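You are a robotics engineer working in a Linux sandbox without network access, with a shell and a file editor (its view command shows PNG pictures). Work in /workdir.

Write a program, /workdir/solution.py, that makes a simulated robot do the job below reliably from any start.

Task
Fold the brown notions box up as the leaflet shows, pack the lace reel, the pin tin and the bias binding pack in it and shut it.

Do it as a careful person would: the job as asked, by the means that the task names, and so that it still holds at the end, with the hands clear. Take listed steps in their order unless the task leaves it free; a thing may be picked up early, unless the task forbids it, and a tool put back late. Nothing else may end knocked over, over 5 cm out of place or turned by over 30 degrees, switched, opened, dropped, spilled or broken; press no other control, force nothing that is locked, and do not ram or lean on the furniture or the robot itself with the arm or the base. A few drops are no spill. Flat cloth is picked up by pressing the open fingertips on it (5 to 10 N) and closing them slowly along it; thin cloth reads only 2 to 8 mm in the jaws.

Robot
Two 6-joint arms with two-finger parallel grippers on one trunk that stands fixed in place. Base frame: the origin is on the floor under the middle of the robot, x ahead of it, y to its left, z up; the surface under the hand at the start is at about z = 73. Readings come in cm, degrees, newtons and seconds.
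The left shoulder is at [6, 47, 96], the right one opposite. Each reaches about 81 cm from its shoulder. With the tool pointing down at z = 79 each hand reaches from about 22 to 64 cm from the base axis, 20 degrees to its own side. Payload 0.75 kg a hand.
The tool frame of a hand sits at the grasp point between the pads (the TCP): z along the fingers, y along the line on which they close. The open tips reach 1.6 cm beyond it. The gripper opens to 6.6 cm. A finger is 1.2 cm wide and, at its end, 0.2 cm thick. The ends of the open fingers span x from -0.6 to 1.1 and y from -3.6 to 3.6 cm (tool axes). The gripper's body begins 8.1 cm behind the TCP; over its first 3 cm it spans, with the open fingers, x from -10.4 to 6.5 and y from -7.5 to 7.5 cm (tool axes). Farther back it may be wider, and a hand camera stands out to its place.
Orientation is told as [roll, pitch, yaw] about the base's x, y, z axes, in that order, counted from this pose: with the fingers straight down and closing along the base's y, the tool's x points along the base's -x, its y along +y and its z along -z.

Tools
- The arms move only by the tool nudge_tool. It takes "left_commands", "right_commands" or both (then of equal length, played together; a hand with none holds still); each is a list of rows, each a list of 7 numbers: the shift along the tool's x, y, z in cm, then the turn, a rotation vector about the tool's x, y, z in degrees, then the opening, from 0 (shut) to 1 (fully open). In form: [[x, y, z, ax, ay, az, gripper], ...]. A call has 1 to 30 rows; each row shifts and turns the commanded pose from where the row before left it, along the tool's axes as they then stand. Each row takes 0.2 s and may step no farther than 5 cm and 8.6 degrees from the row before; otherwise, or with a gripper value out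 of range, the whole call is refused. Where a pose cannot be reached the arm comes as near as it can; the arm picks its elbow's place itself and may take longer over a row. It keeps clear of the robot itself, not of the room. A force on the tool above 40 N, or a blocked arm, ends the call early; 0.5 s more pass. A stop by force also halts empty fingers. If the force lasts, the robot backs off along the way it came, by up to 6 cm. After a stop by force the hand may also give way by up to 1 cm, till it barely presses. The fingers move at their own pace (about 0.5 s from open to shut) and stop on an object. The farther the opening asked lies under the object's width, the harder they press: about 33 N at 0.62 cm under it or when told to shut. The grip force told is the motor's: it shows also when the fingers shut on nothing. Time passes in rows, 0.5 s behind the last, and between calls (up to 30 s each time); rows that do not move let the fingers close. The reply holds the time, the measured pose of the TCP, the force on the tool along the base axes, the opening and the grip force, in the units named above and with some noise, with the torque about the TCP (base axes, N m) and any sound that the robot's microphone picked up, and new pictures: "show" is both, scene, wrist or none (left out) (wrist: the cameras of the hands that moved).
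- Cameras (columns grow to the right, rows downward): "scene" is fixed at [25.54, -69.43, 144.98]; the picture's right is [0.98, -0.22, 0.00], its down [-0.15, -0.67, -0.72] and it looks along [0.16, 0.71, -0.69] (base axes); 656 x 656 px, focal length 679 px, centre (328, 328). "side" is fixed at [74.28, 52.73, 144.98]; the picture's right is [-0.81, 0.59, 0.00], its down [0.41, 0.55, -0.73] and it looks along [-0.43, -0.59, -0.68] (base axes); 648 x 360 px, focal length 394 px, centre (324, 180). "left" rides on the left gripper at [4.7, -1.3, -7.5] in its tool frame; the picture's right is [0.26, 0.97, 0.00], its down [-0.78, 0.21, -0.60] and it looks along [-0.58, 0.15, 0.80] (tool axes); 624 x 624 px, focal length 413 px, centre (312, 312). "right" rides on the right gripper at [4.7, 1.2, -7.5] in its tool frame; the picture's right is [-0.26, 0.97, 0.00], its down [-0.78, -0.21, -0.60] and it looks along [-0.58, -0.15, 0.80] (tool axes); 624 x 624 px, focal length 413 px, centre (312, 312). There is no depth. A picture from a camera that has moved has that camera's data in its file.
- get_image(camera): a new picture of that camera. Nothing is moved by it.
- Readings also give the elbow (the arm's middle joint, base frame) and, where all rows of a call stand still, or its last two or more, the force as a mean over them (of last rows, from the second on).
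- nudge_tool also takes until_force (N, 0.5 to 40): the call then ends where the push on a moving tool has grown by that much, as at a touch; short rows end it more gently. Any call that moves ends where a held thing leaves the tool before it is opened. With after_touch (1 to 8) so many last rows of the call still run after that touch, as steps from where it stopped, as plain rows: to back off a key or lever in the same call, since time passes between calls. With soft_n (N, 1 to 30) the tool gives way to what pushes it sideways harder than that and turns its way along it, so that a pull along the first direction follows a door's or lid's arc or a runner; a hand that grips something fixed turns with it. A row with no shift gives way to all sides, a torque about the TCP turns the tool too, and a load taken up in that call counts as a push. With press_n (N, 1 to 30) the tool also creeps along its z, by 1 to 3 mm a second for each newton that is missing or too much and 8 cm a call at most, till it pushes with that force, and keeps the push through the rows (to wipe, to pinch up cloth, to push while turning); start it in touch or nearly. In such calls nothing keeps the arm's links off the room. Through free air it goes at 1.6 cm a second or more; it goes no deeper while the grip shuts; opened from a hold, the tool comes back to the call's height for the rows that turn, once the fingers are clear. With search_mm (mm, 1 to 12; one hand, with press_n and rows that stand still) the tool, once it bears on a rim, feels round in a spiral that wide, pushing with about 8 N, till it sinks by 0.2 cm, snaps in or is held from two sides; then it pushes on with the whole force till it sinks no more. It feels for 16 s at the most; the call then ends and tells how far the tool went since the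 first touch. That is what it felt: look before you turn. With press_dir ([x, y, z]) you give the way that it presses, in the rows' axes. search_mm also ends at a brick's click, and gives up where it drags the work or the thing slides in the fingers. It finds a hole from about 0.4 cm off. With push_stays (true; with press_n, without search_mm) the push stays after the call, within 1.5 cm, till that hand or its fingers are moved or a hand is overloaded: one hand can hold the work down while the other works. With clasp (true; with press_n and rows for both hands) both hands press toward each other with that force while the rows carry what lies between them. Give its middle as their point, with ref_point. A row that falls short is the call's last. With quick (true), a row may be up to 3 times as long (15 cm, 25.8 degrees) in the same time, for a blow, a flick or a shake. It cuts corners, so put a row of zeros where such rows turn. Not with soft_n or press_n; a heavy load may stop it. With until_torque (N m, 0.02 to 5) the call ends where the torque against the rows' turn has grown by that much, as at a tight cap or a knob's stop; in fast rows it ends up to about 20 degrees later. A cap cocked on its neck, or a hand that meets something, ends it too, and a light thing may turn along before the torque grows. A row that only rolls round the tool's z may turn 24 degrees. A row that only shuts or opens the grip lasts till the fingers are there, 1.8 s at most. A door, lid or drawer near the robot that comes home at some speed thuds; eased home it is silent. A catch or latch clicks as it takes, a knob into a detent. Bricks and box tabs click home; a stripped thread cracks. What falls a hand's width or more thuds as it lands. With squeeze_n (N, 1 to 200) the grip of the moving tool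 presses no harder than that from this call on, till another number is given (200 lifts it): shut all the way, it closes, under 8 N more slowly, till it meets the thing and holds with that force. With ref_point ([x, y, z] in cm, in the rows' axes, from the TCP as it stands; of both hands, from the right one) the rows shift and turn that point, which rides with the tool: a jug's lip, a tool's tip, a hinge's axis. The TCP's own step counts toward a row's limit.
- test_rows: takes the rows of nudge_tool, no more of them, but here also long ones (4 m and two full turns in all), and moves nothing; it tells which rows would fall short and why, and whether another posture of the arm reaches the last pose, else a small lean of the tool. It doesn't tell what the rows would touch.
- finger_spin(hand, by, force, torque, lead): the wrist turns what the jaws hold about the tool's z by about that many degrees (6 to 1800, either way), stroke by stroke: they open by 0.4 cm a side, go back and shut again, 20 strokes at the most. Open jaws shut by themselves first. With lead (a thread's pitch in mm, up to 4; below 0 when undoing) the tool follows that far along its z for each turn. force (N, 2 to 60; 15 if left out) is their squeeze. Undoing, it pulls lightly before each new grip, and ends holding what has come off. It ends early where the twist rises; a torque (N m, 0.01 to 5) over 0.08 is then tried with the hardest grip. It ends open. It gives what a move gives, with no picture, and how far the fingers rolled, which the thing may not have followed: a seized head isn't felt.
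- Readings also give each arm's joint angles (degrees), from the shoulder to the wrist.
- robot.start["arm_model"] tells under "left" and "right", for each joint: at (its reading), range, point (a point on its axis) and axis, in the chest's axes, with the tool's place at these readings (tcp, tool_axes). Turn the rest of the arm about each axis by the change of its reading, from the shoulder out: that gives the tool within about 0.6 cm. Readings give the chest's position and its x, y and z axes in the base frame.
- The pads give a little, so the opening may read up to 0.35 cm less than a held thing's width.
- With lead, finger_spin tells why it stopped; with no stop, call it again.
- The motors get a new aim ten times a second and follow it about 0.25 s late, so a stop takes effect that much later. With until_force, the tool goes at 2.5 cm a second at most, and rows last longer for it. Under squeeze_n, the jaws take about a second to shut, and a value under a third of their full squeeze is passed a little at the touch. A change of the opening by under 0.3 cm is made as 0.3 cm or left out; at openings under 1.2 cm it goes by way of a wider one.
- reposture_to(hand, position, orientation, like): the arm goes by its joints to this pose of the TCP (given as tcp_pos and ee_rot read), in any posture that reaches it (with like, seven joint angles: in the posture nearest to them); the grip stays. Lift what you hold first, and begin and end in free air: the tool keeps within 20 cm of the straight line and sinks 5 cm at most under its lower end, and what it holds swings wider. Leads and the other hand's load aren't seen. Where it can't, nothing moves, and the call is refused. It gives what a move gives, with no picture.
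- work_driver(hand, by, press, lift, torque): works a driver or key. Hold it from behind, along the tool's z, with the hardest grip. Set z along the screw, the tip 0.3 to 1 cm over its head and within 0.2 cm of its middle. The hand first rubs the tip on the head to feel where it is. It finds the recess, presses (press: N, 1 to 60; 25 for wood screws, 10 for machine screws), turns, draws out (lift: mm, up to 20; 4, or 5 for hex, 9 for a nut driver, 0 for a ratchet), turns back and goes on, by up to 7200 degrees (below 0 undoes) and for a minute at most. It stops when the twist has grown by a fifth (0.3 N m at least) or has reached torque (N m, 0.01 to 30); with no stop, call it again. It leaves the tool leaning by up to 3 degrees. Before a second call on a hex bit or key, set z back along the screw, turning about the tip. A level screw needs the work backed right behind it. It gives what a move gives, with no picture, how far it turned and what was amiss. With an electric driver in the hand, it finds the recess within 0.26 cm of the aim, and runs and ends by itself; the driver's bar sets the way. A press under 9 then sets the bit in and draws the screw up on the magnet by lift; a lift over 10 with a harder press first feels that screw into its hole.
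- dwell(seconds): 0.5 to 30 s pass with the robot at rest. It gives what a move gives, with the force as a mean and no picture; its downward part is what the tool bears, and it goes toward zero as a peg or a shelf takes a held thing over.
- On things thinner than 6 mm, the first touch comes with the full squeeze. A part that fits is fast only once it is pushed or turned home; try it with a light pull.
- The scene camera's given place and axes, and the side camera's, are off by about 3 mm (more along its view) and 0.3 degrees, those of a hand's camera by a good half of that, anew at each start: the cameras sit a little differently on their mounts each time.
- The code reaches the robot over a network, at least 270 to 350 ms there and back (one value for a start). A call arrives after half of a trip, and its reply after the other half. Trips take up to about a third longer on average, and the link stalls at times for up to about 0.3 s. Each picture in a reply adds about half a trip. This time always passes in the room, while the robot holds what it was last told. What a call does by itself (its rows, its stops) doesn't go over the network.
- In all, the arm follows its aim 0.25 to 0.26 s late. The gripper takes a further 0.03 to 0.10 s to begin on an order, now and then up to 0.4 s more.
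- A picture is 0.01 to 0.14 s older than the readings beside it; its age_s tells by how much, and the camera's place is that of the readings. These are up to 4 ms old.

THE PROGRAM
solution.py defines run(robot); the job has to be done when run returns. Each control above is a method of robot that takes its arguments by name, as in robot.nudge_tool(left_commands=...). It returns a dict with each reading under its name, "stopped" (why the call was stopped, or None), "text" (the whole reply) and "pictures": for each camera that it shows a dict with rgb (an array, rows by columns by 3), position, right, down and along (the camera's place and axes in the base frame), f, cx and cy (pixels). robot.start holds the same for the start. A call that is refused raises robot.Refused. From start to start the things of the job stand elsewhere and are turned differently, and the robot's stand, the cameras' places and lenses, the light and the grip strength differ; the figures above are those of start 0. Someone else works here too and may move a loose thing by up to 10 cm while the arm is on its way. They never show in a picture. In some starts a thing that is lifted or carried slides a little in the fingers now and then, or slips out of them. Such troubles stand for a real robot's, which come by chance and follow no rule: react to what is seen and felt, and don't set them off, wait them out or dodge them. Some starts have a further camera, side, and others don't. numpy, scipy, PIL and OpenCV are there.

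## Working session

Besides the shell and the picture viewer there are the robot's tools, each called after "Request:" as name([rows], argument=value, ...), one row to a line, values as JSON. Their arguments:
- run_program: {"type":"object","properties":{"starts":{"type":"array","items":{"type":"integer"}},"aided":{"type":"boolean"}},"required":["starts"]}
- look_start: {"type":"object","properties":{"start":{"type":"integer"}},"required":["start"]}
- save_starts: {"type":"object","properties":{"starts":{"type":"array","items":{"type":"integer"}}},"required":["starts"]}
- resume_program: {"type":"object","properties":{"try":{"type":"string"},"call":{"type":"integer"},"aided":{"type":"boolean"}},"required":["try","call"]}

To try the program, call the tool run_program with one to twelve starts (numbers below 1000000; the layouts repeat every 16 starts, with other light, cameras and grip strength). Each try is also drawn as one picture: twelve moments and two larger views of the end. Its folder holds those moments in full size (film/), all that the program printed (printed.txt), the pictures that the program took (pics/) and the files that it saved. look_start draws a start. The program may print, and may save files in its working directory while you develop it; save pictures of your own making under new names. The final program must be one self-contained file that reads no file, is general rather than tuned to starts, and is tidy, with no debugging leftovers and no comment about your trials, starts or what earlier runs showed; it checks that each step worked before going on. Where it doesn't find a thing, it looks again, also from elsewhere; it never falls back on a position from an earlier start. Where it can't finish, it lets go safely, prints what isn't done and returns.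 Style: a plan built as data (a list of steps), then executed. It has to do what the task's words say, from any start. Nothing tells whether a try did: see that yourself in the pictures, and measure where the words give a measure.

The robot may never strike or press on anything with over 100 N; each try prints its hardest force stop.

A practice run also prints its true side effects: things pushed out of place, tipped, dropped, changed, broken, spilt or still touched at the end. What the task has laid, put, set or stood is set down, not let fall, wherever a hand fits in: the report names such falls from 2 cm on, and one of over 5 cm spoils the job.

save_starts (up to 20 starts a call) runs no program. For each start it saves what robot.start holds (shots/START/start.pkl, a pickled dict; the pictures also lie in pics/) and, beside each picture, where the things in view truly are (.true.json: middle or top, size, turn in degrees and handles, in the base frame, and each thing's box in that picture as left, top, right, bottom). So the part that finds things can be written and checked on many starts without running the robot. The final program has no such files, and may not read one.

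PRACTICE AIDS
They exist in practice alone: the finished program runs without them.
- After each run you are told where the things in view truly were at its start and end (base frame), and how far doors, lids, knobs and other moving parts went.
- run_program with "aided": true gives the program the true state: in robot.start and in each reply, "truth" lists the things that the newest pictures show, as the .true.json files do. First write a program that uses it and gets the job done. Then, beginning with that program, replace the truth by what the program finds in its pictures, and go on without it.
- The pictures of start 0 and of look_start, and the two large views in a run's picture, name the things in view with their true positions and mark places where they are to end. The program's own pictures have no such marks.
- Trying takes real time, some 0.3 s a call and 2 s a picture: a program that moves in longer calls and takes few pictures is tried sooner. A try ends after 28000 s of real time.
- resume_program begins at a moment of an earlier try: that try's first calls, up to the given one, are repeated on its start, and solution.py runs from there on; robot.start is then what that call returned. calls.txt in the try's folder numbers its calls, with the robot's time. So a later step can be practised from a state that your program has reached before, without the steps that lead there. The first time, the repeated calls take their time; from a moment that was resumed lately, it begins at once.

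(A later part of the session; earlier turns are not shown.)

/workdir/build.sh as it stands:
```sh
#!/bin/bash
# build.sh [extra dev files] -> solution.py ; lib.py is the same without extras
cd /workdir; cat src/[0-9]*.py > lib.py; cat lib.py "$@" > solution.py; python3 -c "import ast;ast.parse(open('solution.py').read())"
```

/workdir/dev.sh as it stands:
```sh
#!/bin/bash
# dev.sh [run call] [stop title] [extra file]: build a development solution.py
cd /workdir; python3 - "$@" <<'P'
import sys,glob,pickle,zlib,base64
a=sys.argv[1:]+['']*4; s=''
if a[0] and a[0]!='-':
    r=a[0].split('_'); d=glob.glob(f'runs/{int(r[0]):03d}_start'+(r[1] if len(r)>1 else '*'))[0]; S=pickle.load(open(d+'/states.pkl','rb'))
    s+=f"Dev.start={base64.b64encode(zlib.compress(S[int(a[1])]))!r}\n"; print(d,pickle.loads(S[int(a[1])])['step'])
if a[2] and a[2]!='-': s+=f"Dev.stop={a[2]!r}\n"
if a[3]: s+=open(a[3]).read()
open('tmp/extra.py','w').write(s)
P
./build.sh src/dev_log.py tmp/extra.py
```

```bash
cd /workdir; for s in 3 8 12 1 10; do echo == $s; grep -h "shut the lid" runs/113_start$s/trace.txt | sed 's/shut the lid //' | awk 'NR>=7 && NR<=26' | cut -c1-130; done; ls runs/120_start10 runs/120_start10/film
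```

```text
== 3
445 l rows=13 pn= tip=[38.39 26.85 81.34] off=[-0.12  0.07 -0.21] rot=[0.2 0.2 0.2] F=[-0.  0.  4.] w=1.48 g=0.1  
446 l rows=22 pn= tip=[38.32  5.19 81.5 ] off=[-0.14 -0.15 -0.03] rot=[ 0.1  0.4 -0.1] F=[-4.  7.  5.] w=6.55 g=0.6  
447 l rows=7 pn= tip=[38.27  3.75 79.94] off=[-0.19 -0.05 -0.08] rot=[0.1 0.7 0.6] F=[-4.  9. 19.] w=6.47 g=0.1  
448 r rows=9 pn= tip=[ 38.41 -12.45  79.29] off=[-0.03 -0.04 -0.23] rot=[-0.3  0.3 -0.1] F=[ 6.  4. -8.] w=4.17 g=0.2  
449 l rows=1 pn= tip=[38.26  3.63 79.75] off=[-0.2  -0.06 -0.09] rot=[-0.1  0.5  0.6] F=[-6. 10. 21.] w=6.44 g=0.0  
450 r rows=1 pn= tip=[ 38.42 -13.41  80.79] off=[-0.02 -0.   -0.24] rot=[-0.2 -0.1  0.1] F=[ 5.  3. -8.] w=4.17 g=0.1  
451 r rows=30 pn= tip=[ 36.63 -12.67  79.31] off=[-1.63 -0.34 -1.11] rot=[ 4.3  5.5 10.7] F=[-6. -5. -0.] w=0.0 g=0.0  
452 r rows=3 pn= tip=[ 38.43 -12.41  80.14] off=[-0.01  0.03 -0.25] rot=[-0.   0.   0.1] F=[-1. -2. -3.] w=0.0 g=0.1  
453 r rows=5 pn= tip=[38.43 -9.7  80.25] off=[-0.01 -0.07 -0.15] rot=[ 0.1 -0.   0.2] F=[-6. -8.  2.] w=0.0 g=0.1  
454 l rows=15 pn= tip=[38.29  3.24 79.03] off=[-0.18 -0.13 -0.03] rot=[-0.2  0.2  0.5] F=[-7. 12. 20.] w=6.51 g=0.0  
454 r rows=15 pn= tip=[37.84 -5.05 78.29] off=[-0.59  0.51 -0.26] rot=[-0.2  0.   0.8] F=[ 10.   6. -10.] w=0.0 g=0.2  
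455 l rows=4 pn= tip=[38.28  3.19 78.88] off=[-0.19 -0.16 -0.05] rot=[0.  0.3 0.5] F=[-6.  9. 20.] w=6.51 g=0.1  
455 r rows=4 pn= tip=[ 38.39 -10.48  78.82] off=[-0.06  0.08 -0.32] rot=[-0.2  0.  -0.2] F=[ 7.  5. -6.] w=0.0 g=0.1  
456 l rows=4 pn= tip=[38.29  3.1  77.91] off=[-0.17 -0.11 -0.05] rot=[-0.2  0.2  0.5] F=[-6.  7. 21.] w=6.55 g=0.3  
457 l rows=6 pn= tip=[38.47  3.32 83.82] off=[ 0.01  0.1  -0.28] rot=[0.1 0.2 0.1] F=[ 1. -1. -7.] w=6.55 g=0.0  
458 l rows=4 pn= tip=[38.51  3.24 91.77] off=[ 0.05  0.02 -0.23] rot=[-0.   0.2  0.2] F=[ 2. -2. -5.] w=6.55 g=0.2  
459 l rows=12 pn= tip=[29.99 32.76 97.27] off=[-0.01 -0.23 -0.13] rot=[-0.2  0.   0.1] F=[ 6. -4.  2.] w=6.55 g=0.1  
460 r rows=6 pn= tip=[ 38.29 -10.55  91.65] off=[-0.15 -0.   -0.35] rot=[ 0.   0.3 -0.1] F=[ 1.  2. -7.] w=0.0 g=0.0  
461 r rows=15 pn= tip=[ 38.48 -14.03  90.57] off=[ 0.03  0.02 -0.2 ] rot=[-0.3 -0.3 -0.1] F=[0. 0. 4.] w=6.59 g=0.2  
463 l rows=8 pn= tip=[ 29.78  32.89 100.19] off=[-0.22 -0.11 -0.21] rot=[-0.1  0.3  0. ] F=[ 2. -1. -5.] w=6.55 g=0.1  
== 8
467 l rows=14 pn= tip=[38.46 26.86 80.69] off=[-0.28 -0.08 -0.21] rot=[ 0.1  0.5 -0.2] F=[-0. -0.  3.] w=1.86 g=0.1  
468 l rows=22 pn= tip=[38.31  5.13 81.55] off=[-0.17 -0.24  0.01] rot=[ 0.1  0.3 -0.2] F=[-5.  8.  5.] w=6.59 g=0.0  
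469 l rows=7 pn= tip=[38.2   3.65 79.88] off=[-0.26 -0.19 -0.14] rot=[0.2 1.  0.7] F=[-3.  8. 17.] w=6.53 g=0.0  
470 r rows=9 pn= tip=[ 38.26 -12.43  79.43] off=[-0.02 -0.05 -0.1 ] rot=[-0.2  0.  -0.1] F=[ 6.  3. -8.] w=3.89 g=0.0  
471 l rows=1 pn= tip=[38.18  3.51 79.72] off=[-0.27 -0.21 -0.12] rot=[0.  0.9 0.5] F=[-7. 11. 21.] w=6.53 g=0.0  
472 r rows=1 pn= tip=[ 38.27 -13.39  80.97] off=[ 0.02 -0.02 -0.06] rot=[-0.1 -0.2  0.2] F=[ 6.  3. -8.] w=3.89 g=0.1  
473 r rows=30 pn= tip=[ 36.42 -12.6   78.99] off=[-1.67 -0.51 -0.91] rot=[ 4.3  5.7 10.7] F=[-6. -6.  3.] w=0.0 g=0.0  
474 r rows=3 pn= tip=[ 38.26 -12.27  79.75] off=[-0.01 -0.07 -0.12] rot=[0.  0.  0.2] F=[-5. -6.  1.] w=0.0 g=0.1  
475 r rows=5 pn= tip=[38.31 -9.46 79.79] off=[ 0.01 -0.07 -0.09] rot=[-0.   0.2 -0. ] F=[-6. -8.  1.] w=0.0 g=0.0  
476 l rows=14 pn= tip=[38.23  3.06 79.01] off=[-0.22 -0.34 -0.05] rot=[-0.2  0.7  0.5] F=[-8. 12. 19.] w=6.56 g=0.1  
476 r rows=14 pn= tip=[37.72 -5.13 78.22] off=[-0.62  0.4  -0.32] rot=[-0.3  0.2  0.7] F=[  9.   5. -12.] w=0.0 g=0.1  
477 l rows=4 pn= tip=[38.24  3.03 78.87] off=[-0.21 -0.34 -0.06] rot=[-0.3  0.6  0.5] F=[-6.  9. 19.] w=6.56 g=0.1  
477 r rows=4 pn= tip=[ 38.28 -10.45  79.11] off=[-0.01  0.07 -0.04] rot=[ 0.1  0.  -0. ] F=[ 8.  6. -6.] w=0.0 g=0.0  
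478 l rows=4 pn= tip=[38.23  2.95 77.93] off=[-0.22 -0.3  -0.03] rot=[-0.   0.5  0.5] F=[-7.  8. 20.] w=6.59 g=0.0  
479 l rows=6 pn= tip=[38.45  3.28 83.88] off=[-0.01  0.02 -0.22] rot=[ 0.2  0.2 -0.1] F=[ 1. -1. -6.] w=6.59 g=0.1  
480 l rows=4 pn= tip=[38.36  3.24 91.72] off=[-0.1  -0.01 -0.28] rot=[-0.1  0.2 -0.2] F=[ 1.  0. -5.] w=6.59 g=0.1  
481 l rows=12 pn= tip=[29.98 32.87 97.56] off=[-0.03 -0.12  0.16] rot=[-0.2 -0.2  0. ] F=[ 7. -4.  3.] w=6.59 g=0.1  
482 r rows=6 pn= tip=[ 38.26 -10.59  91.9 ] off=[-0.04 -0.07 -0.09] rot=[-0.1  0.2 -0.1] F=[ 2.  1. -6.] w=0.0 g=0.0  
483 r rows=15 pn= tip=[ 38.27 -13.95  90.88] off=[0.02 0.06 0.12] rot=[-0.1  0.   0.1] F=[2. 0. 3.] w=6.56 g=0.0  
485 l rows=8 pn= tip=[ 29.89  32.99 100.42] off=[-0.1  -0.01  0.02] rot=[-0.   0.1 -0.3] F=[ 1. -0. -4.] w=6.59 g=0.1  
== 12
477 l rows=13 pn= tip=[37.84 26.44 80.84] off=[-0.12  0.16 -0.31] rot=[ 0.5  0.4 -0.1] F=[-0.  1.  3.] w=0.0 g=15.2  
478 l rows=22 pn= tip=[37.4   4.77 81.33] off=[-0.15  0.04 -0.19] rot=[ 0.5  0.3 -0.3] F=[-4.  6.  7.] w=6.6 g=0.2  
479 l rows=7 pn= tip=[37.39  3.3  79.91] off=[-0.13  0.11 -0.11] rot=[0.5 1.3 1. ] F=[-7. 13. 21.] w=6.56 g=0.1  
480 r rows=9 pn= tip=[ 37.2  -12.89  79.49] off=[-0.03  0.13 -0.04] rot=[-0.2  0.1 -0.1] F=[ 6.  3. -8.] w=3.92 g=0.1  
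481 l rows=1 pn= tip=[37.38  3.16 79.74] off=[-0.14  0.08 -0.1 ] rot=[0.1 1.2 0.8] F=[-8. 13. 22.] w=6.52 g=0.0  
482 r rows=1 pn= tip=[ 37.06 -13.87  80.97] off=[-0.14  0.14 -0.06] rot=[-0.2 -0.   0.2] F=[ 6.  3. -7.] w=3.92 g=0.1  
483 r rows=30 pn= tip=[ 34.74 -13.45  79.  ] off=[-2.25 -0.62 -1.15] rot=[ 5.4  7.3 14.1] F=[-5. -7.  3.] w=0.08 g=0.0  
484 r rows=4 pn= tip=[ 37.35 -12.96  80.13] off=[ 0.13 -0.01  0.01] rot=[-0.   0.3  0.1] F=[-3. -3. -3.] w=0.08 g=0.0  
485 r rows=5 pn= tip=[ 37.3  -10.22  80.09] off=[ 0.03 -0.06 -0.03] rot=[-0.4  0.2  0.1] F=[-9. -8.  1.] w=0.08 g=0.1  
486 l rows=14 pn= tip=[37.44  2.69 79.05] off=[-0.08 -0.07 -0.01] rot=[-0.1  0.5  0.9] F=[-6. 14. 22.] w=6.52 g=0.1  
486 r rows=14 pn= tip=[36.86 -5.84 78.4 ] off=[-0.48  0.34 -0.14] rot=[-0.5  0.2  0.6] F=[ 10.   5. -10.] w=0.0 g=0.0  
487 l rows=4 pn= tip=[37.44  2.62 78.95] off=[-0.08 -0.1   0.02] rot=[-0.1  0.5  0.9] F=[-5.  9. 22.] w=6.56 g=0.0  
487 r rows=4 pn= tip=[ 37.34 -11.1   79.27] off=[0.08 0.07 0.12] rot=[-0.1 -0.1 -0. ] F=[ 7.  6. -7.] w=0.08 g=0.0  
488 l rows=4 pn= tip=[37.46  2.47 78.06] off=[-0.06 -0.13  0.1 ] rot=[-0.1  0.1  0.9] F=[-7. 10. 22.] w=6.6 g=0.0  
489 l rows=6 pn= tip=[37.39  2.63 83.76] off=[-0.13  0.01 -0.34] rot=[ 0.4  0.4 -0. ] F=[ 0. -3. -6.] w=6.6 g=0.0  
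490 l rows=4 pn= tip=[37.39  2.67 91.58] off=[-0.12  0.05 -0.42] rot=[ 0.4  0.4 -0.3] F=[ 2. -2. -5.] w=6.6 g=0.0  
491 l rows=12 pn= tip=[30.02 32.79 97.53] off=[ 0.02 -0.21  0.13] rot=[-0.  -0.  -0.2] F=[ 6. -5.  2.] w=6.6 g=0.1  
492 r rows=6 pn= tip=[ 37.02 -11.3   91.85] off=[-0.23 -0.13 -0.15] rot=[-0.   0.4  0.1] F=[-0.  0. -6.] w=0.08 g=0.0  
493 r rows=15 pn= tip=[ 37.21 -14.76  90.83] off=[ 0.02 -0.1   0.07] rot=[-0.2  0.   0.4] F=[1. 1. 4.] w=6.56 g=0.2  
495 l rows=8 pn= tip=[ 29.84  32.95 100.22] off=[-0.15 -0.05 -0.18] rot=[ 0.1  0.4 -0.2] F=[ 2. -1. -5.] w=6.6 g=0.1  
== 1
391 l rows=14 pn= tip=[37.89 26.71 80.92] off=[-0.07  0.29  0.02] rot=[0.4 0.2 0.1] F=[1. 0. 3.] w=1.79 g=0.1  
392 l rows=22 pn= tip=[38.    4.96 81.54] off=[-0.04  0.16  0.  ] rot=[0.  0.2 0.1] F=[-5.  6.  6.] w=6.59 g=0.4  
393 l rows=7 pn= tip=[37.86  3.31 79.74] off=[-0.18  0.04 -0.27] rot=[0.2 0.7 0.7] F=[-4. 10. 16.] w=6.53 g=0.0  
394 r rows=9 pn= tip=[ 38.15 -13.01  79.38] off=[ 0.03 -0.07 -0.14] rot=[-0.4 -0.1 -0.3] F=[ 7.  3. -8.] w=3.89 g=0.0  
395 l rows=1 pn= tip=[37.86  3.19 79.59] off=[-0.18  0.02 -0.25] rot=[0.3 0.8 0.6] F=[-6.  9. 20.] w=6.53 g=0.1  
396 r rows=1 pn= tip=[ 38.15 -14.02  80.85] off=[ 0.03 -0.07 -0.17] rot=[-0.4 -0.2 -0.1] F=[ 6.  4. -8.] w=3.89 g=0.0  
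397 r rows=30 pn= tip=[ 36.11 -13.4   79.  ] off=[-1.82 -0.6  -1.17] rot=[ 3.9  5.8 10.5] F=[-5. -5.  2.] w=0.0 g=0.1  
398 r rows=3 pn= tip=[ 37.88 -12.98  79.85] off=[-0.23 -0.09 -0.3 ] rot=[-0.3  0.2  0.1] F=[-1. -1. -4.] w=0.0 g=0.0  
399 r rows=5 pn= tip=[ 38.01 -10.13  80.11] off=[-0.09 -0.04 -0.04] rot=[-0.3  0.2  0.4] F=[-7. -8.  1.] w=0.0 g=0.1  
400 l rows=14 pn= tip=[37.9   2.84 78.92] off=[-0.14 -0.   -0.15] rot=[-0.2  0.5  0.6] F=[-5. 11. 19.] w=6.54 g=0.1  
400 r rows=14 pn= tip=[37.42 -5.58 78.38] off=[-0.65  0.52 -0.17] rot=[-0.3 -0.   0.9] F=[  9.   5. -10.] w=0.0 g=0.1  
401 l rows=4 pn= tip=[37.91  2.81 78.77] off=[-0.13  0.   -0.16] rot=[-0.1  0.3  0.7] F=[-5.  9. 19.] w=6.54 g=0.1  
401 r rows=4 pn= tip=[ 38.1  -11.13  78.97] off=[-0.01 -0.05 -0.19] rot=[ 0. -0. -0.] F=[ 8.  6. -8.] w=0.0 g=0.1  
402 l rows=4 pn= tip=[37.91  2.74 77.87] off=[-0.14  0.05 -0.09] rot=[0.  0.3 0.7] F=[-6.  8. 21.] w=6.59 g=0.1  
403 l rows=6 pn= tip=[38.28  2.9  83.95] off=[ 0.23  0.2  -0.15] rot=[0.1 0.1 0.1] F=[  6. -10.  -4.] w=6.59 g=0.0  
404 l rows=4 pn= tip=[38.2   3.04 91.8 ] off=[ 0.15  0.34 -0.2 ] rot=[0.1 0.1 0.2] F=[ 2. -3. -5.] w=6.59 g=0.1  
405 l rows=12 pn= tip=[30.01 33.05 97.45] off=[-0.    0.06  0.05] rot=[-0.2 -0.3  0.3] F=[ 6. -3.  2.] w=6.59 g=0.0  
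406 r rows=6 pn= tip=[ 38.09 -11.29  91.73] off=[-0.02 -0.2  -0.27] rot=[-0.4  0.  -0.2] F=[ 1.  1. -6.] w=0.0 g=0.0  
407 r rows=15 pn= tip=[ 38.05 -14.57  90.81] off=[-0.08 -0.    0.04] rot=[ 0.1 -0.2 -0.1] F=[1. 1. 3.] w=6.59 g=0.0  
411 r rows=2 pn= tip=[ 38.02 -14.7   91.84] off=[-0.1  -0.12 -0.15] rot=[-0.4  0.2 -0. ] F=[ 2.  1. -6.] w=6.59 g=0.1  
== 10
445 l rows=13 pn= tip=[38.58 26.7  80.91] off=[ 0.17  0.09 -0.22] rot=[0.2 0.1 0.3] F=[3. 0. 2.] w=1.52 g=0.0  
446 l rows=22 pn= tip=[38.02  5.15 81.47] off=[-0.18  0.08 -0.06] rot=[-0.1  0.2 -0. ] F=[-5.  7.  6.] w=6.6 g=0.0  
447 l rows=7 pn= tip=[37.95  3.66 79.9 ] off=[-0.22  0.13 -0.12] rot=[0.1 1.2 0.8] F=[-9. 13. 19.] w=6.55 g=0.0  
448 r rows=9 pn= tip=[ 38.14 -12.81  79.45] off=[ 0.1  -0.14 -0.09] rot=[-0.1 -0.2  0. ] F=[ 5.  3. -8.] w=3.91 g=0.1  
449 l rows=1 pn= tip=[37.96  3.5  79.73] off=[-0.21  0.07 -0.11] rot=[-0.   0.9  0.8] F=[-8. 13. 22.] w=6.53 g=0.0  
450 r rows=1 pn= tip=[ 38.06 -13.72  80.91] off=[ 0.03 -0.05 -0.11] rot=[-0.2 -0.3  0.1] F=[ 6.  4. -7.] w=3.91 g=0.0  
451 r rows=30 pn= tip=[ 36.25 -12.91  79.01] off=[-1.6  -0.44 -1.05] rot=[ 4.   5.7 10.7] F=[-5. -5.  2.] w=0.09 g=0.0  
452 r rows=3 pn= tip=[ 37.91 -12.68  79.66] off=[-0.12 -0.1  -0.38] rot=[-0.1  0.4 -0.1] F=[-2. -2. -2.] w=0.09 g=0.0  
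453 r rows=5 pn= tip=[38.02 -9.71 80.1 ] off=[-0.05  0.06  0.05] rot=[ 0.  -0.1  0.1] F=[-8. -8.  1.] w=0.09 g=0.0  
454 l rows=14 pn= tip=[38.19  3.22 79.51] off=[0.02 0.12 0.45] rot=[-0.4  0.5  0.2] F=[-12.  23.  25.] w=6.49 g=0.1  
454 r rows=14 pn= tip=[38.79 -6.31 78.72] off=[ 0.68 -0.49  0.18] rot=[-0.3 -0.5 -0.5] F=[10. -1. -6.] w=0.0 g=0.0  
455 l rows=4 pn= tip=[38.36  2.91 79.55] off=[ 0.18 -0.14  0.62] rot=[-1.   0.1  0. ] F=[-9. 16. 24.] w=6.58 g=0.1  
455 r rows=4 pn= tip=[ 38.13 -10.82  79.  ] off=[ 0.08 -0.   -0.15] rot=[-0.1  0.1 -0.2] F=[ 7.  5. -6.] w=0.09 g=0.0  
456 l rows=4 pn= tip=[38.5   2.5  79.39] off=[ 0.33 -0.32  1.43] rot=[-4.8  0.1 -0.2] F=[ 10. -15.  -2.] w=6.6 g=0.0 stopped in ro
457 r rows=2 pn= tip=[ 38.34 -10.66  79.91] off=[0.27 0.13 0.75] rot=[ 0.8 -0.6 -0.1] F=[ 8.  5. -5.] w=0.09 g=0.0  
458 l rows=8 pn= tip=[38.76  2.3  84.08] off=[ 0.22 -0.31  1.69] rot=[-1.5 -1.   0.1] F=[ 0.  0. -7.] w=6.6 g=0.1  
459 l rows=5 pn= tip=[38.66  2.52 93.7 ] off=[ 0.12 -0.09  1.7 ] rot=[-1.5 -1.1 -0.1] F=[-0.  0. -5.] w=6.6 g=0.2  
460 l rows=0 pn= tip=[38.52  2.59 92.14] off=[ 0.01 -0.05  0.14] rot=[-0.2  0.1  0.2] F=[ 2. -3.  4.] w=6.6 g=0.2  
461 r rows=3 pn= tip=[ 38.33 -12.26  82.33] off=[0.27 0.19 0.67] rot=[ 1.1 -1.1 -0.2] F=[ 7.  6. -6.] w=0.09 g=0.1  
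462 r rows=5 pn= tip=[ 38.1  -12.6   92.65] off=[ 0.04 -0.13  0.64] rot=[ 0.5 -0.8 -0.1] F=[ 0. -0. -6.] w=0.09 g=0.0  
runs/120_start10:
calls.txt
film
film.png
log.pkl
log.txt
pics
printed.txt
solution.py
states.pkl
trace.txt

runs/120_start10/film:
00_1032s.png
01_1032s.png
02_1047s.png
03_1047s.png
04_1102s.png
05_1102s.png
06_1162s.png
07_1162s.png
08_1224s.png
09_1224s.png
10_1241s.png
11_1241s.png
```

```bash
cd /workdir; ./dev.sh - - -; time python3 -m dev.dry 2>&1 | tail -40
```

```text
0 lace [40. 34.] clear 3.4; pin  [ 43. -37.] clear 2.5; bias [50. 35.] clear 3.1; The box is folded, packed and shut.
   t=946 
1 The box is folded, packed and shut.
   t=884 
2 pin  [ 53. -32.] clear 3.0; bias [41. 35.] clear 3.1; The box is folded, packed and shut.
   t=921 
3 pin  [ 52. -33.] clear 2.9; The box is folded, packed and shut.
   t=904 
4 bias [60. 30.] clear 3.1; The box is folded, packed and shut.
   t=901 
5 lace [63. 28.] clear 5.2; pin  [ 35. -38.] clear 3.1; bias [41. 35.] clear 3.1; The box is folded, packed and shut.
   t=955 
6 lace [57. 22.] clear 2.8; bias [63. 51.] clear 24.4; The box is folded, packed and shut.
   t=931 
7 The box is folded, packed and shut.
   t=885 
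8 pin  [ 50. -35.] clear 2.9; bias [44. 35.] clear 3.1; The box is folded, packed and shut.
   t=921 
9 pin  [ 35. -38.] clear 3.1; bias [35. 37.] clear 5.1; The box is folded, packed and shut.
   t=922 
10 The box is folded, packed and shut.
   t=882 
11 pin  [ 57. -24.] clear 2.5; The box is folded, packed and shut.
   t=905 
12 pin  [ 43. -37.] clear 2.5; bias [38. 35.] clear 3.1; The box is folded, packed and shut.
   t=925 
13 pin  [ 35. -38.] clear 3.1; bias [50. 35.] clear 3.1; The box is folded, packed and shut.
   t=932 
14 pin  [ 35. -38.] clear 3.1; The box is folded, packed and shut.
   t=899 
15 lace [58. 24.] clear 3.1; pin  [ 43. -37.] clear 2.5; The box is folded, packed and shut.
   t=922 
real	1m0.338s
user	1m0.350s
sys	0m0.092s
```

```bash
cd /workdir; cat src/60_goods* src/70_front*
```

```text
# ---------------------------------------------------------------------------------- handling the goods

LID_STATION, NEAR_WING_STATION, LAST_STATION = (38.0, -6.5, 0), (39.0, -9.0, -14), (38.0, 0.0, 0)
GRIP_DEPTH = 1.2

Grasp = namedtuple("Grasp", "name arm foot direction skew lean width")


def gripping(grasp):
    """The aim that has the jaws across a thing that stands on the foot point; the tool leans in a direction."""
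    name, _, foot, direction, _, lean, width = grasp
    point = foot + (GOODS[name].height - GRIP_DEPTH + 0.6 * sin(lean)) * UP + 0.5 * sin(lean) * heading(direction)
    return fingertip(point, leaning(direction, lean)).opened(width)


def room_for_hand(aim, points):
    """How far the nearest of some points is from the fingers and the gripper's body."""
    x, y, z = ((points - aim.position) @ aim.axes).T
    depth = TIP - z
    taper = np.clip(depth, 0, 6.5)
    fingers = np.max([np.abs(x) - 0.6 - 0.33 * taper, np.abs(y) - aim.width / 2 - 0.2 - 0.43 * taper, -depth], 0)
    body = np.max([np.abs(x + 2.5) - 9.2, np.abs(y) - 7.7, 9 - depth], 0)
    return np.minimum(fingers, body).min(initial=9)


def in_slot(grasp, box):
    """The same grasp with the thing at its place in the box."""
    good = GOODS[grasp.name]
    direction = wrap(2 * box.place[2]) / 2 - 90 * grasp.arm.side * is_round(good) + grasp.skew
    return grasp._replace(foot=box.point("floor", *good.slot, SKIN), direction=direction)


def feasible(grasp):
    return grasp.arm.reaches([gripping(grasp), gripping(grasp).raised(6)], 58)


def choose_grasp(job, name, packing=True):
    """The most upright grasp within reach that keeps the hand clear of the box and the other goods, or None."""
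    good, places, last = GOODS[name], job.goods | job.packed, job.box.moved(job.station(LAST_STATION))
    place, inside, options = places[name], name in job.packed, []
    foot = np.array([*place[:2], TABLE + 2 * SKIN * inside])
    card = edge_points(job.box, np.arange(len(EDGE_PANEL)), np.zeros(len(EDGE_PANEL)))
    obstacles = np.vstack([card[card[:, 2] > TABLE + 1]] + [
        rims(GOODS[key], other[None])[0][0] + GOODS[key].height * UP for key, other in places.items() if key != name])
    for arm in job.arms:
        radial = bearing(arm, foot)
        ways = ([(radial + swing, 0) for swing in range(-90, 91, 10)] if is_round(good)
                else itertools.product((place[2], place[2] + 180), (0,) if packing else (0, -10, 10, -20, 20)))
        for (direction, skew), lean in itertools.product(ways, range(0, 20 if packing else 50, 5)):
            grasp = Grasp(name, arm, foot, direction + skew, skew, lean, good.width + 0.9 if inside else OPEN)
            aim = gripping(grasp)
            room = room_for_hand(aim, obstacles)
            if room > -0.4 and feasible(grasp) and (not packing or feasible(in_slot(grasp, last))):
                options.append((abs(lean - 10) + 3 * abs(skew) + abs(wrap(direction - radial)) / 30
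                                + 20 * max(0, 1.2 - room) + arm.stretch(aim) / 10, grasp))
    return min(options, key=lambda option: option[0])[1] if options else None


def pick_up(job, name, packing):
    """Look at a thing on the table from close by, until it is where it was last seen, and take it."""
    good = GOODS[name]
    for _ in range(4):
        if name not in job.goods:
            survey(job)
        grasp = (choose_grasp(job, name, packing) or choose_grasp(job, name, False)) if name in job.goods else None
        expected = job.goods.pop(name, None)
        if grasp is None:
            raise Trouble(f"the {name} is not found within reach")
        arm = grasp.arm
        rest(job, job.other(arm))
        arm.travel(looking_at(arm, grasp.foot + good.height * UP, gripping(grasp).axes, 18), HIGH if packing else 82)
        place = spot_good(good, arm.picture())
        if place is not None:
            turned = 0 if is_round(good) else wrap(2 * (place[2] - expected[2])) / 2
            if np.linalg.norm((place - expected)[:2]) < 2 and abs(turned) < 17:
                return take(job, grasp._replace(foot=np.array([*place[:2], TABLE]), direction=grasp.direction + turned))
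            job.goods[name] = place
    raise Trouble(f"the {name} does not stay where it was seen")


def take(job, grasp):
    arm, aim = grasp.arm, gripping(grasp)
    arm.go(aim.raised(4), aim, step=2)
    job.grasp = grasp
    arm.go(*[aim.opened(0)] * 7, squeeze_n=10)
    arm.go(aim.opened(0).raised(2))
    if abs(arm.width - GOODS[grasp.name].width) > 0.6 + abs(grasp.skew) / 40:
        raise Trouble(f"the {grasp.name} is not properly in the hand")


def set_down(job, goal, height):
    """Carry the thing over, lower it to where the goal grasp has it, and let go."""
    name, arm, foot = goal[:3]
    aim = gripping(goal).opened(0)
    arm.travel(aim.raised(min(6.5, height - foot[2])), height)
    if arm.width > 1:
        arm.go(aim.raised(1.5), step=2)
    if arm.width < 1:
        raise Trouble(f"the {name} has slipped from the hand")
    arm.go(aim.raised(0.5), aim)
    free, job.grasp = aim.opened(min(OPEN, arm.width + 0.8)), None
    arm.go(*[free] * 3, free.raised(1.5), free.raised(6.5), step=2)


def put_back(job):
    """Set a thing that is still in the hand down where it was taken from."""
    for _ in range(3):
        if job.grasp and job.grasp.arm.width > 1:
            arm, foot = job.grasp.arm, job.grasp.foot
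            near = np.linalg.norm((arm.pose().position - foot)[:2]) < 3
            with suppress(Trouble):
                rest(job, job.other(arm))
                set_down(job, job.grasp, TABLE + 2 if near else HIGH)
    job.grasp = None


def clearance(job, points):
    """How far points of the table are from all ground that the box will cover."""
    first, last = job.box.moved(job.front_station), job.box.moved(job.station(LAST_STATION))
    sliding = [*job.box.footprint(), *first.footprint(), first.point("floor", 0, -19)[:2]]
    packing = [last.point("floor", u, v) for u in (-12.5, 12.5) for v in (-12, 28)]
    return np.minimum(outside(sliding, points), outside(packing, points))


def in_the_way(job, name):
    """Whether a thing lies where the box has to go, or too far off to be packed from there."""
    return (name not in job.goods or clearance(job, [job.goods[name][:2]])[0] < radius(GOODS[name]) + 1.5
            or choose_grasp(job, name) is None)


def parked(job, grasp):
    """The same grasp with the thing on the nearest bare spot that is clear of the box's way and easy to reach."""
    size, table, arm = radius(GOODS[grasp.name]), job.table, grasp.arm
    reach = np.linalg.norm(table - arm.shoulder[:2], axis=1)
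    disc = (np.linalg.norm(grid(span(9, 1), span(9, 1)), axis=1) <= size + 1.5).sum()
    bare = cKDTree(table).query_ball_point(table, size + 1.5, return_length=True) / disc
    room = np.min([np.linalg.norm(table - other[:2], axis=1) - radius(GOODS[key]) - size
                   for key, other in job.goods.items()] + [np.full(len(table), 9.0)], 0)
    cost = (np.linalg.norm(table - grasp.foot[:2], axis=1) + 300 * (1 - bare) + 20 * np.maximum(0, 3 - room)
            + 20 * np.maximum(0, size + 2.5 - clearance(job, table)) + 20 * np.maximum(0, reach - 57))
    for spot in table[np.argsort(cost)]:
        goal = grasp._replace(foot=np.array([*spot, TABLE]), direction=bearing(arm, spot) + grasp.skew)
        if feasible(goal):
            return goal
    raise Trouble(f"there is no room for the {grasp.name}")


def park(job):
    goal = parked(job, job.grasp)
    name, arm, spot = goal[:3]
    set_down(job, goal, HIGH if job.box["back wall"] > 10 else 79)
    arm.travel(looking_at(arm, spot, arm.aim().axes, 20))
    place = spot_good(GOODS[name], arm.picture())
    if place is not None:
        job.goods[name] = place


def move_aside(job, name):
    if name not in job.goods:
        return survey(job)
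    pick_up(job, name, False)
    park(job)


# ---------------------------------------------------------------------------------- holding the blank

HOLD = 16.0


def pressing(arm, point, force=(0, 0, 0), direction=None):
    """Both open fingertips on a point of the card, with the hand leaning away from the other one."""
    def plan(lean):
        axes = leaning(bearing(arm, point) if direction is None else direction, lean)
        return [fingertip(point, axes, corner=low_corner(axes), force=force).opened(OPEN)]

    return plan(least_lean(arm, plan, sorted(range(0, 50, 3), key=lambda lean: abs(lean - 25))))[0]


def hold_lid(job):
    """Press the far end of the flat lid on the table, so that the blank stays where it is."""
    arm, point = job.back, job.box.point("flap", 0, 26.5, SKIN)
    if job.holding.get(arm) != "flap" or arm.reading("ft_force")[2] < HOLD - 4:
        arm.drifted |= job.holding.get(arm) == "flap"
        arm.travel(pressing(arm, point).raised(1), 78)
        arm.go(pressing(arm, point), step=1)
        arm.bear_down(partial(pressing, arm, point), HOLD)
        job.holding[arm] = "flap"


def slide_blank(job):
    """Slide the blank to its station under the fingertips of both hands. The one that goes farther presses harder."""
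    if job.back not in job.holding:
        look(job, job.back, job.box.point("lid", 0, 20), distance=24)
    start, wanted = job.box, job.front_station - job.box.place
    wanted[2] = wrap(wanted[2])
    size = np.linalg.norm(wanted * [1, 1, 0.2])
    change, shares, tracks = wanted * min(1 / job.traction, 1 + 2.5 / size), np.linspace(0, 1, 5), {}
    for arm, v in ((job.back, 20), (job.front, -5 if start["left side"] + start["right side"] < 10 else 1)):
        u = min(span(6, 1), key=lambda u: abs(u) + 3 * max(0, 34 - start.point("floor", u, v)[0]))
        tracks[arm] = [start.moved(start.place + share * change).point("floor", u, v, SKIN) for share in shares]
    ways, longest = {}, max(np.linalg.norm(points[-1] - points[0]) for points in tracks.values())
    for arm, points in tracks.items():
        directions, shift = bearing(arm, points[2]) + (shares - 0.5) * change[2], points[-1] - points[0]
        first, last = (partial(pressing, arm, points[end], direction=directions[end]) for end in (0, -1))
        job.holding.pop(arm, None)
        arm.travel(first().raised(1.0), 81)
        arm.go(first(), step=1)
        force = arm.bear_down(first, 5 + 9 * np.linalg.norm(shift) / longest)
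        sliding = force * (UP - 0.55 * shift / max(0.5, np.linalg.norm(shift)))
        ways[arm] = [*map(partial(pressing, arm), points, [sliding] * 5, directions), *[last(sliding)] * 3,
                     last(max(force, 10) * UP)]
    job.link.move(ways, step=1.2)
    job.holding[job.back] = "lid"
    job.box = start.moved(start.place + wanted)
    look(job, job.front, job.box.point("floor", 0, -5), distance=25)
    meant = tracks[job.front][-1] - tracks[job.front][0]
    made = job.box.point("floor", u, v) - start.point("floor", u, v)
    job.traction = np.clip(made @ meant / (meant @ meant + 0.01), 0.4, 1)


def stands_at(job, place, slack=1.0):
    error = job.box.place - place
    return abs(error[0]) < 0.6 * slack and abs(error[1]) < 1.2 * slack and abs(wrap(error[2])) < 4 * slack


def hold_blank(job, slack=2.5):
    """Hold the blank, after bringing it back to its station if it has strayed."""
    for _ in range(3):
        if not stands_at(job, job.front_station, 1 if job.troubled else slack):
            slide_blank(job)
    hold_lid(job)


# ---------------------------------------------------------------------------------- creases on the table

INNER, OUTER = -1, 1


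class Crease:
    """A hand at work on a crease that lies level. The jaws close across the crease, the tool rolls
    about it, inward, and it leans along it as far as the reach asks for."""

    def __init__(self, box, arm, name, shift=np.zeros(3), rolls=(0, 25, 52)):
        origin, outward = box.hinge(name)
        self.origin, self.outward = origin + shift, unit(outward * [1, 1, 0])
        self.sense = 1 if tool_axes(-UP, self.outward)[:, 0] @ (arm.shoulder - origin) > 0 else -1
        self.length = PANELS[name].length

        def plan(lean):
            self.lean = lean
            return [self.aim(self.point(2, 0), -4)] + [self.aim(self.polar(90 + roll, 3), roll) for roll in rolls]

        self.lean = least_lean(arm, plan)

    def axes(self, roll):
        return (turn(np.cross(self.outward, UP) * roll) @ tool_axes(-UP, self.sense * self.outward)
                @ turn(-Y * self.lean))

    def point(self, out, up):
        return self.origin + out * self.outward + up * UP

    def polar(self, angle, radius, gap=0.0):
        """The point of a panel at this angle, a gap off its middle plane on the outer side."""
        return self.point(radius * cos(angle) + gap * sin(angle), radius * sin(angle) - gap * cos(angle))

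    def aim(self, point, roll, width=0.0, finger=0, force=(0, 0, 0)):
        return fingertip(point, self.axes(roll), width, finger * self.sense, 0.6 * (self.lean > 0), force)

    def planted(self, roll, width, out, up, opening=None, inward=0.0):
        """The inner fingertip over the card's face, with the arm pushing inward."""
        aim = self.aim(self.point(out, SKIN + up), roll, width, INNER, inward * self.outward)
        return aim if opening is None else aim.opened(opening)

    def tip_heights(self, arm):
        """How high the inner and the outer fingertip truly are."""
        position, axes, width, _ = arm.pose()
        return [(position + axes @ [0.6 * (self.lean > 0), finger * self.sense * width / 2, TIP])[2]
                for finger in (INNER, OUTER)]


def catch_flat_edge(arm, crease):
    """Set one fingertip on the card and the other on the table against the panel's edge, and squeeze."""
    def outer(roll, width, beyond):
        return crease.aim(crease.point(crease.length + beyond, SKIN + 0.1), roll, width, OUTER)

    touching = crease.planted(1, OPEN, crease.length + 0.45 - OPEN, 0.3)
    arm.travel(touching.raised(1.2), 76)
    arm.go(touching, step=0.6)
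    arm.steady = True
    arm.press(5, *[touching] * 5)
    card, roll = crease.tip_heights(arm)[0], -4.5
    arm.press(3, *[outer(roll, OPEN, 0.45)] * 6)
    table = crease.tip_heights(arm)[1]
    arm.press(3, *[outer(roll, OPEN - 0.4, -0.2)] * 4)
    for attempt in range(5):
        inner_gap, outer_gap = np.subtract(crease.tip_heights(arm), (card, table))
        if attempt and inner_gap < 0.01 and outer_gap < 0.07:
            break
        roll += np.degrees((inner_gap - max(0, outer_gap - 0.04)) / OPEN) + 0.15 * (inner_gap > 0)
        arm.press(16, *[outer(roll, OPEN - 0.4, -0.1)] * 5)
    width = OPEN - 0.6
    out, up = crease.length - 0.4 - width, 0.1 - width * sin(roll)
    arm.press(20, *[crease.planted(roll, width, out, up, width - 0.5, 6)] * 4, squeeze_n=12)
    return roll, out, up


def catch_raised_edge(arm, crease, angle):
    """Set one fingertip on the card and the other finger against the panel's raised edge, and squeeze."""
    roll = max(-1, np.degrees((crease.length * sin(angle) - 1.1) / OPEN))
    out, up = crease.length * cos(angle) + 0.45 - OPEN, 0.3
    touching = crease.planted(roll, OPEN, out, up)
    arm.travel(touching.raised(2.2), 77)
    arm.go(touching, step=0.6)
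    arm.steady = True
    arm.press(15, *[touching] * 6)
    arm.press(15, *[crease.planted(roll, OPEN - 0.6, out, up, OPEN - 1.2, 6)] * 4, squeeze_n=12)
    return roll, out, up


def pinch_up(job, arm, name, crease, angle):
    """Lift a panel's edge by rolling the hand about a fingertip that holds the card down behind the crease."""
    flat = angle < 3
    roll, out, up = catch_flat_edge(arm, crease) if flat else catch_raised_edge(arm, crease, angle)
    goal, width = min(max(44, angle + 48), 70), arm.width + 0.1
    behind = width - crease.length * cos(angle)

    def chord(angle):
        along, across = behind + crease.length * cos(angle), crease.length * sin(angle)
        return np.hypot(along, across) - 0.1, atan(across, along)

    offset = roll - chord(angle)[1]
    for half in np.split(np.linspace(angle, goal, 17)[1:], 2):
        arm.press(20, *(crease.planted(offset + slope, width, out, up + 0.2 * sin(offset + slope),
                                       chord(half[-1])[0] - 0.6, 6) for width, slope in map(chord, half)))
    roll, width, arm.steady = offset + chord(goal)[1], arm.width, False
    arm.go(crease.planted(roll, width, out, up + 0.2, width - 0.5), *[crease.planted(roll, width + 0.5, out, up + 0.2)] * 2,
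           crease.planted(roll, width + 0.5, out, up + 1.5), crease.planted(roll, OPEN, -1, up + 2.5),
           crease.planted(0, OPEN, -1, 5.5))
    job.box = job.box.bent({name: sprung_back(goal - 4)})


def sprung_back(angle):
    """Roughly where a crease comes to rest that has been bent this far."""
    return 0.585 * (angle - 13)


def let_go(arm, lift=4.0):
    """Open slowly, so that the card springs back without a jerk, and lift."""
    aim = arm.aim().free()
    arm.go(*(aim.opened(width) for width in (2, 3, 4.5, 6, OPEN)), aim.opened(OPEN).raised(lift))


def take_by_faces(arm, crease, angle, roll):
    """Shut the jaws on a half raised panel, which stands it up along the fingers. Gives the grip's depth."""
    depth = min(2.4, (crease.length * sin(angle) - 0.45) / cos(roll))

    def closing(angle, play=0.0):
        edge, slope = crease.polar(angle, crease.length, SKIN), angle - roll
        width = min(depth * cos(slope) + 0.3, (crease.length * cos(slope) + 0.35) * sin(slope)) / sin(slope)
        tip = edge + crease.origin - crease.polar(90 + roll, depth)
        aim = crease.aim(tip + play * crease.outward, roll, width + 2 * play, OUTER)
        return aim if play else aim.opened(width - 0.3 if width > 1.6 else 0)

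    arm.travel(closing(angle, 1.1), 80)
    arm.go(*map(closing, np.linspace(angle, 90 + roll, 9)), *[closing(90 + roll)] * 2, squeeze_n=30)
    return depth


def bend_over(job, arm, name, crease, angle):
    """Take a half raised panel by its faces and bend it well past upright."""
    depth = take_by_faces(arm, crease, angle, 0)
    rolls = [*range(0, 51, 10), *range(40, -1, -10)]
    arm.go(*(crease.aim(crease.polar(90 + roll, crease.length - depth), roll) for roll in rolls), squeeze_n=200)
    let_go(arm)
    job.box = job.box.bent({name: sprung_back(138)})


def crush(job, arm, name, crease, angle):
    """Push a raised side down inward with the shut fingertips, as far as its ears allow."""
    def pushing(angle, gap, force=0.0):
        return crease.aim(crease.polar(angle, 4.2, SKIN + gap), 0, force=force * (crease.polar(angle, 0, 1) - crease.origin))

    arm.travel(pushing(angle, 1.3), 81)
    arm.go(*(pushing(angle, 0.3, 3) for angle in (90, 105, 120, 135)), step=1)
    arm.press(18, *[pushing(142, 0.1, 4)] * 8, way=-0.8 * UP - 0.6 * crease.outward, push_stays=False)
    arm.go(*(pushing(angle, 1) for angle in (135, 120, 105, 90, 80)), pushing(75, 2), pushing(75, 2).raised(3), step=1)
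    job.box = job.box.bent({name: sprung_back(150)})


def raise_side(job, name):
    """Take a side one stage further toward upright."""
    close_to_body = job.box[name] < 24 and job.box.hinge(name)[0][0] < 29.05
    hold_blank(job, 1 if close_to_body else 2.5)
    arm = job.front

    def crease():
        return Crease(job.box, arm, name, -2 * job.box.backward)

    def inspect():
        ears = [ear for ear in PANELS if PANELS[ear].parent == name and job.box[name] > 70]
        look(job, arm, crease().point(1, 1), name, *ears, axes=crease().axes(22 * (job.box[name] > 50)), distance=24)

    if job.box[name] < 3:
        inspect()
    angle = job.box[name]
    (pinch_up if angle < 24 else bend_over if angle < 55 else crush)(job, arm, name, crease(), angle)
    inspect()


def finger_reach(axes, way, depth):
    """How far the shut fingers stand out from their tip in a direction, down to a depth from the tip."""
    x, y, z = way @ axes
    return max(abs(x) * (0.6 + 0.33 * d) + abs(y) * (0.2 + 0.43 * d) - z * d for d in (0, depth))


def ear_point(box, name, distance, height, gap):
    """A point by an ear, at a distance from its hinge and a height above the floor."""
    return box.outside(name, distance, gap, height * np.sign(PANELS[name].hinge[0] * PANELS[name].outward[1]))


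def turn_ear(job, arm, name):
    """Take an ear by its faces and turn it in, far enough for it to spring back to about square."""
    box = job.box.bent({PANELS[name].parent: 87})
    angles = np.linspace(box[name], 152 if "front" in name else 160, 21)

    def holding(lean, sense, angle, width=0.0):
        bent = box.bent({name: angle})
        ahead, point = bent.frame(name)[0] @ PANELS[name].outward, ear_point(bent, name, 4.1, 2.8, -SKIN)
        axes = leaning(atan(ahead[1], ahead[0]), min(lean, 12)) @ turn(UP * sense)
        return fingertip(point, turn(heading(bearing(arm, point) - 90) * max(0, lean - 12)) @ axes).opened(width)

    holding = partial(holding, *least_lean(
        arm, lambda choice: [holding(*choice, angle) for angle in angles],
        itertools.product((0, 6, 12, 15, 18, 21), (180, 0)), 58.3))
    arm.travel(holding(angles[0], 4.5), 81)
    arm.go(*[holding(angles[0])] * 4, *map(holding, angles), holding(angles[-1]), spin=8.2, squeeze_n=200)
    arm.go(*map(holding, np.linspace(angles[-1], 90, 10)), *[holding(90, 2.5)] * 3, holding(90, 2.5).raised(4), spin=8.2)
    job.box = job.box.bent({name: sprung_back(angles[-1])})


def sweep_ear(job, arm, name):
    """Push a half folded ear right back against its side with the shut fingertips."""
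    box = job.box

    def pushing(lean, angle, gap=0.0, force=0.0):
        bent = box.bent({name: angle})
        axes = arm_axes(arm, box.outside(name, 0), lean)
        reach = finger_reach(axes, bent.normal(name), 1.4)
        return fingertip(ear_point(bent, name, 3.6, 3.1, reach + gap), axes, force=-force * bent.normal(name))

    lean = least_lean(arm, lambda lean: [pushing(lean, angle) for angle in (box[name], 90, 170)], stretch=57.5)
    arm.travel(pushing(lean, box[name], 1.0))
    arm.go(*(pushing(lean, angle, 0, 1.5) for angle in np.linspace(box[name], 176, 10)), pushing(lean, 176, 0, 5),
           *(pushing(lean, angle, 0.3) for angle in np.linspace(176, 90, 6)), pushing(lean, 80, 1.0), step=1.5)
    job.box = box.bent({name: sprung_back(172)})


def fold_ear(job, name):
    hold_blank(job)
    arm = job.front
    turn_ear(job, arm, name)
    look(job, arm, job.box.outside(name, 4), PANELS[name].parent, name, distance=26, swing=100)
```

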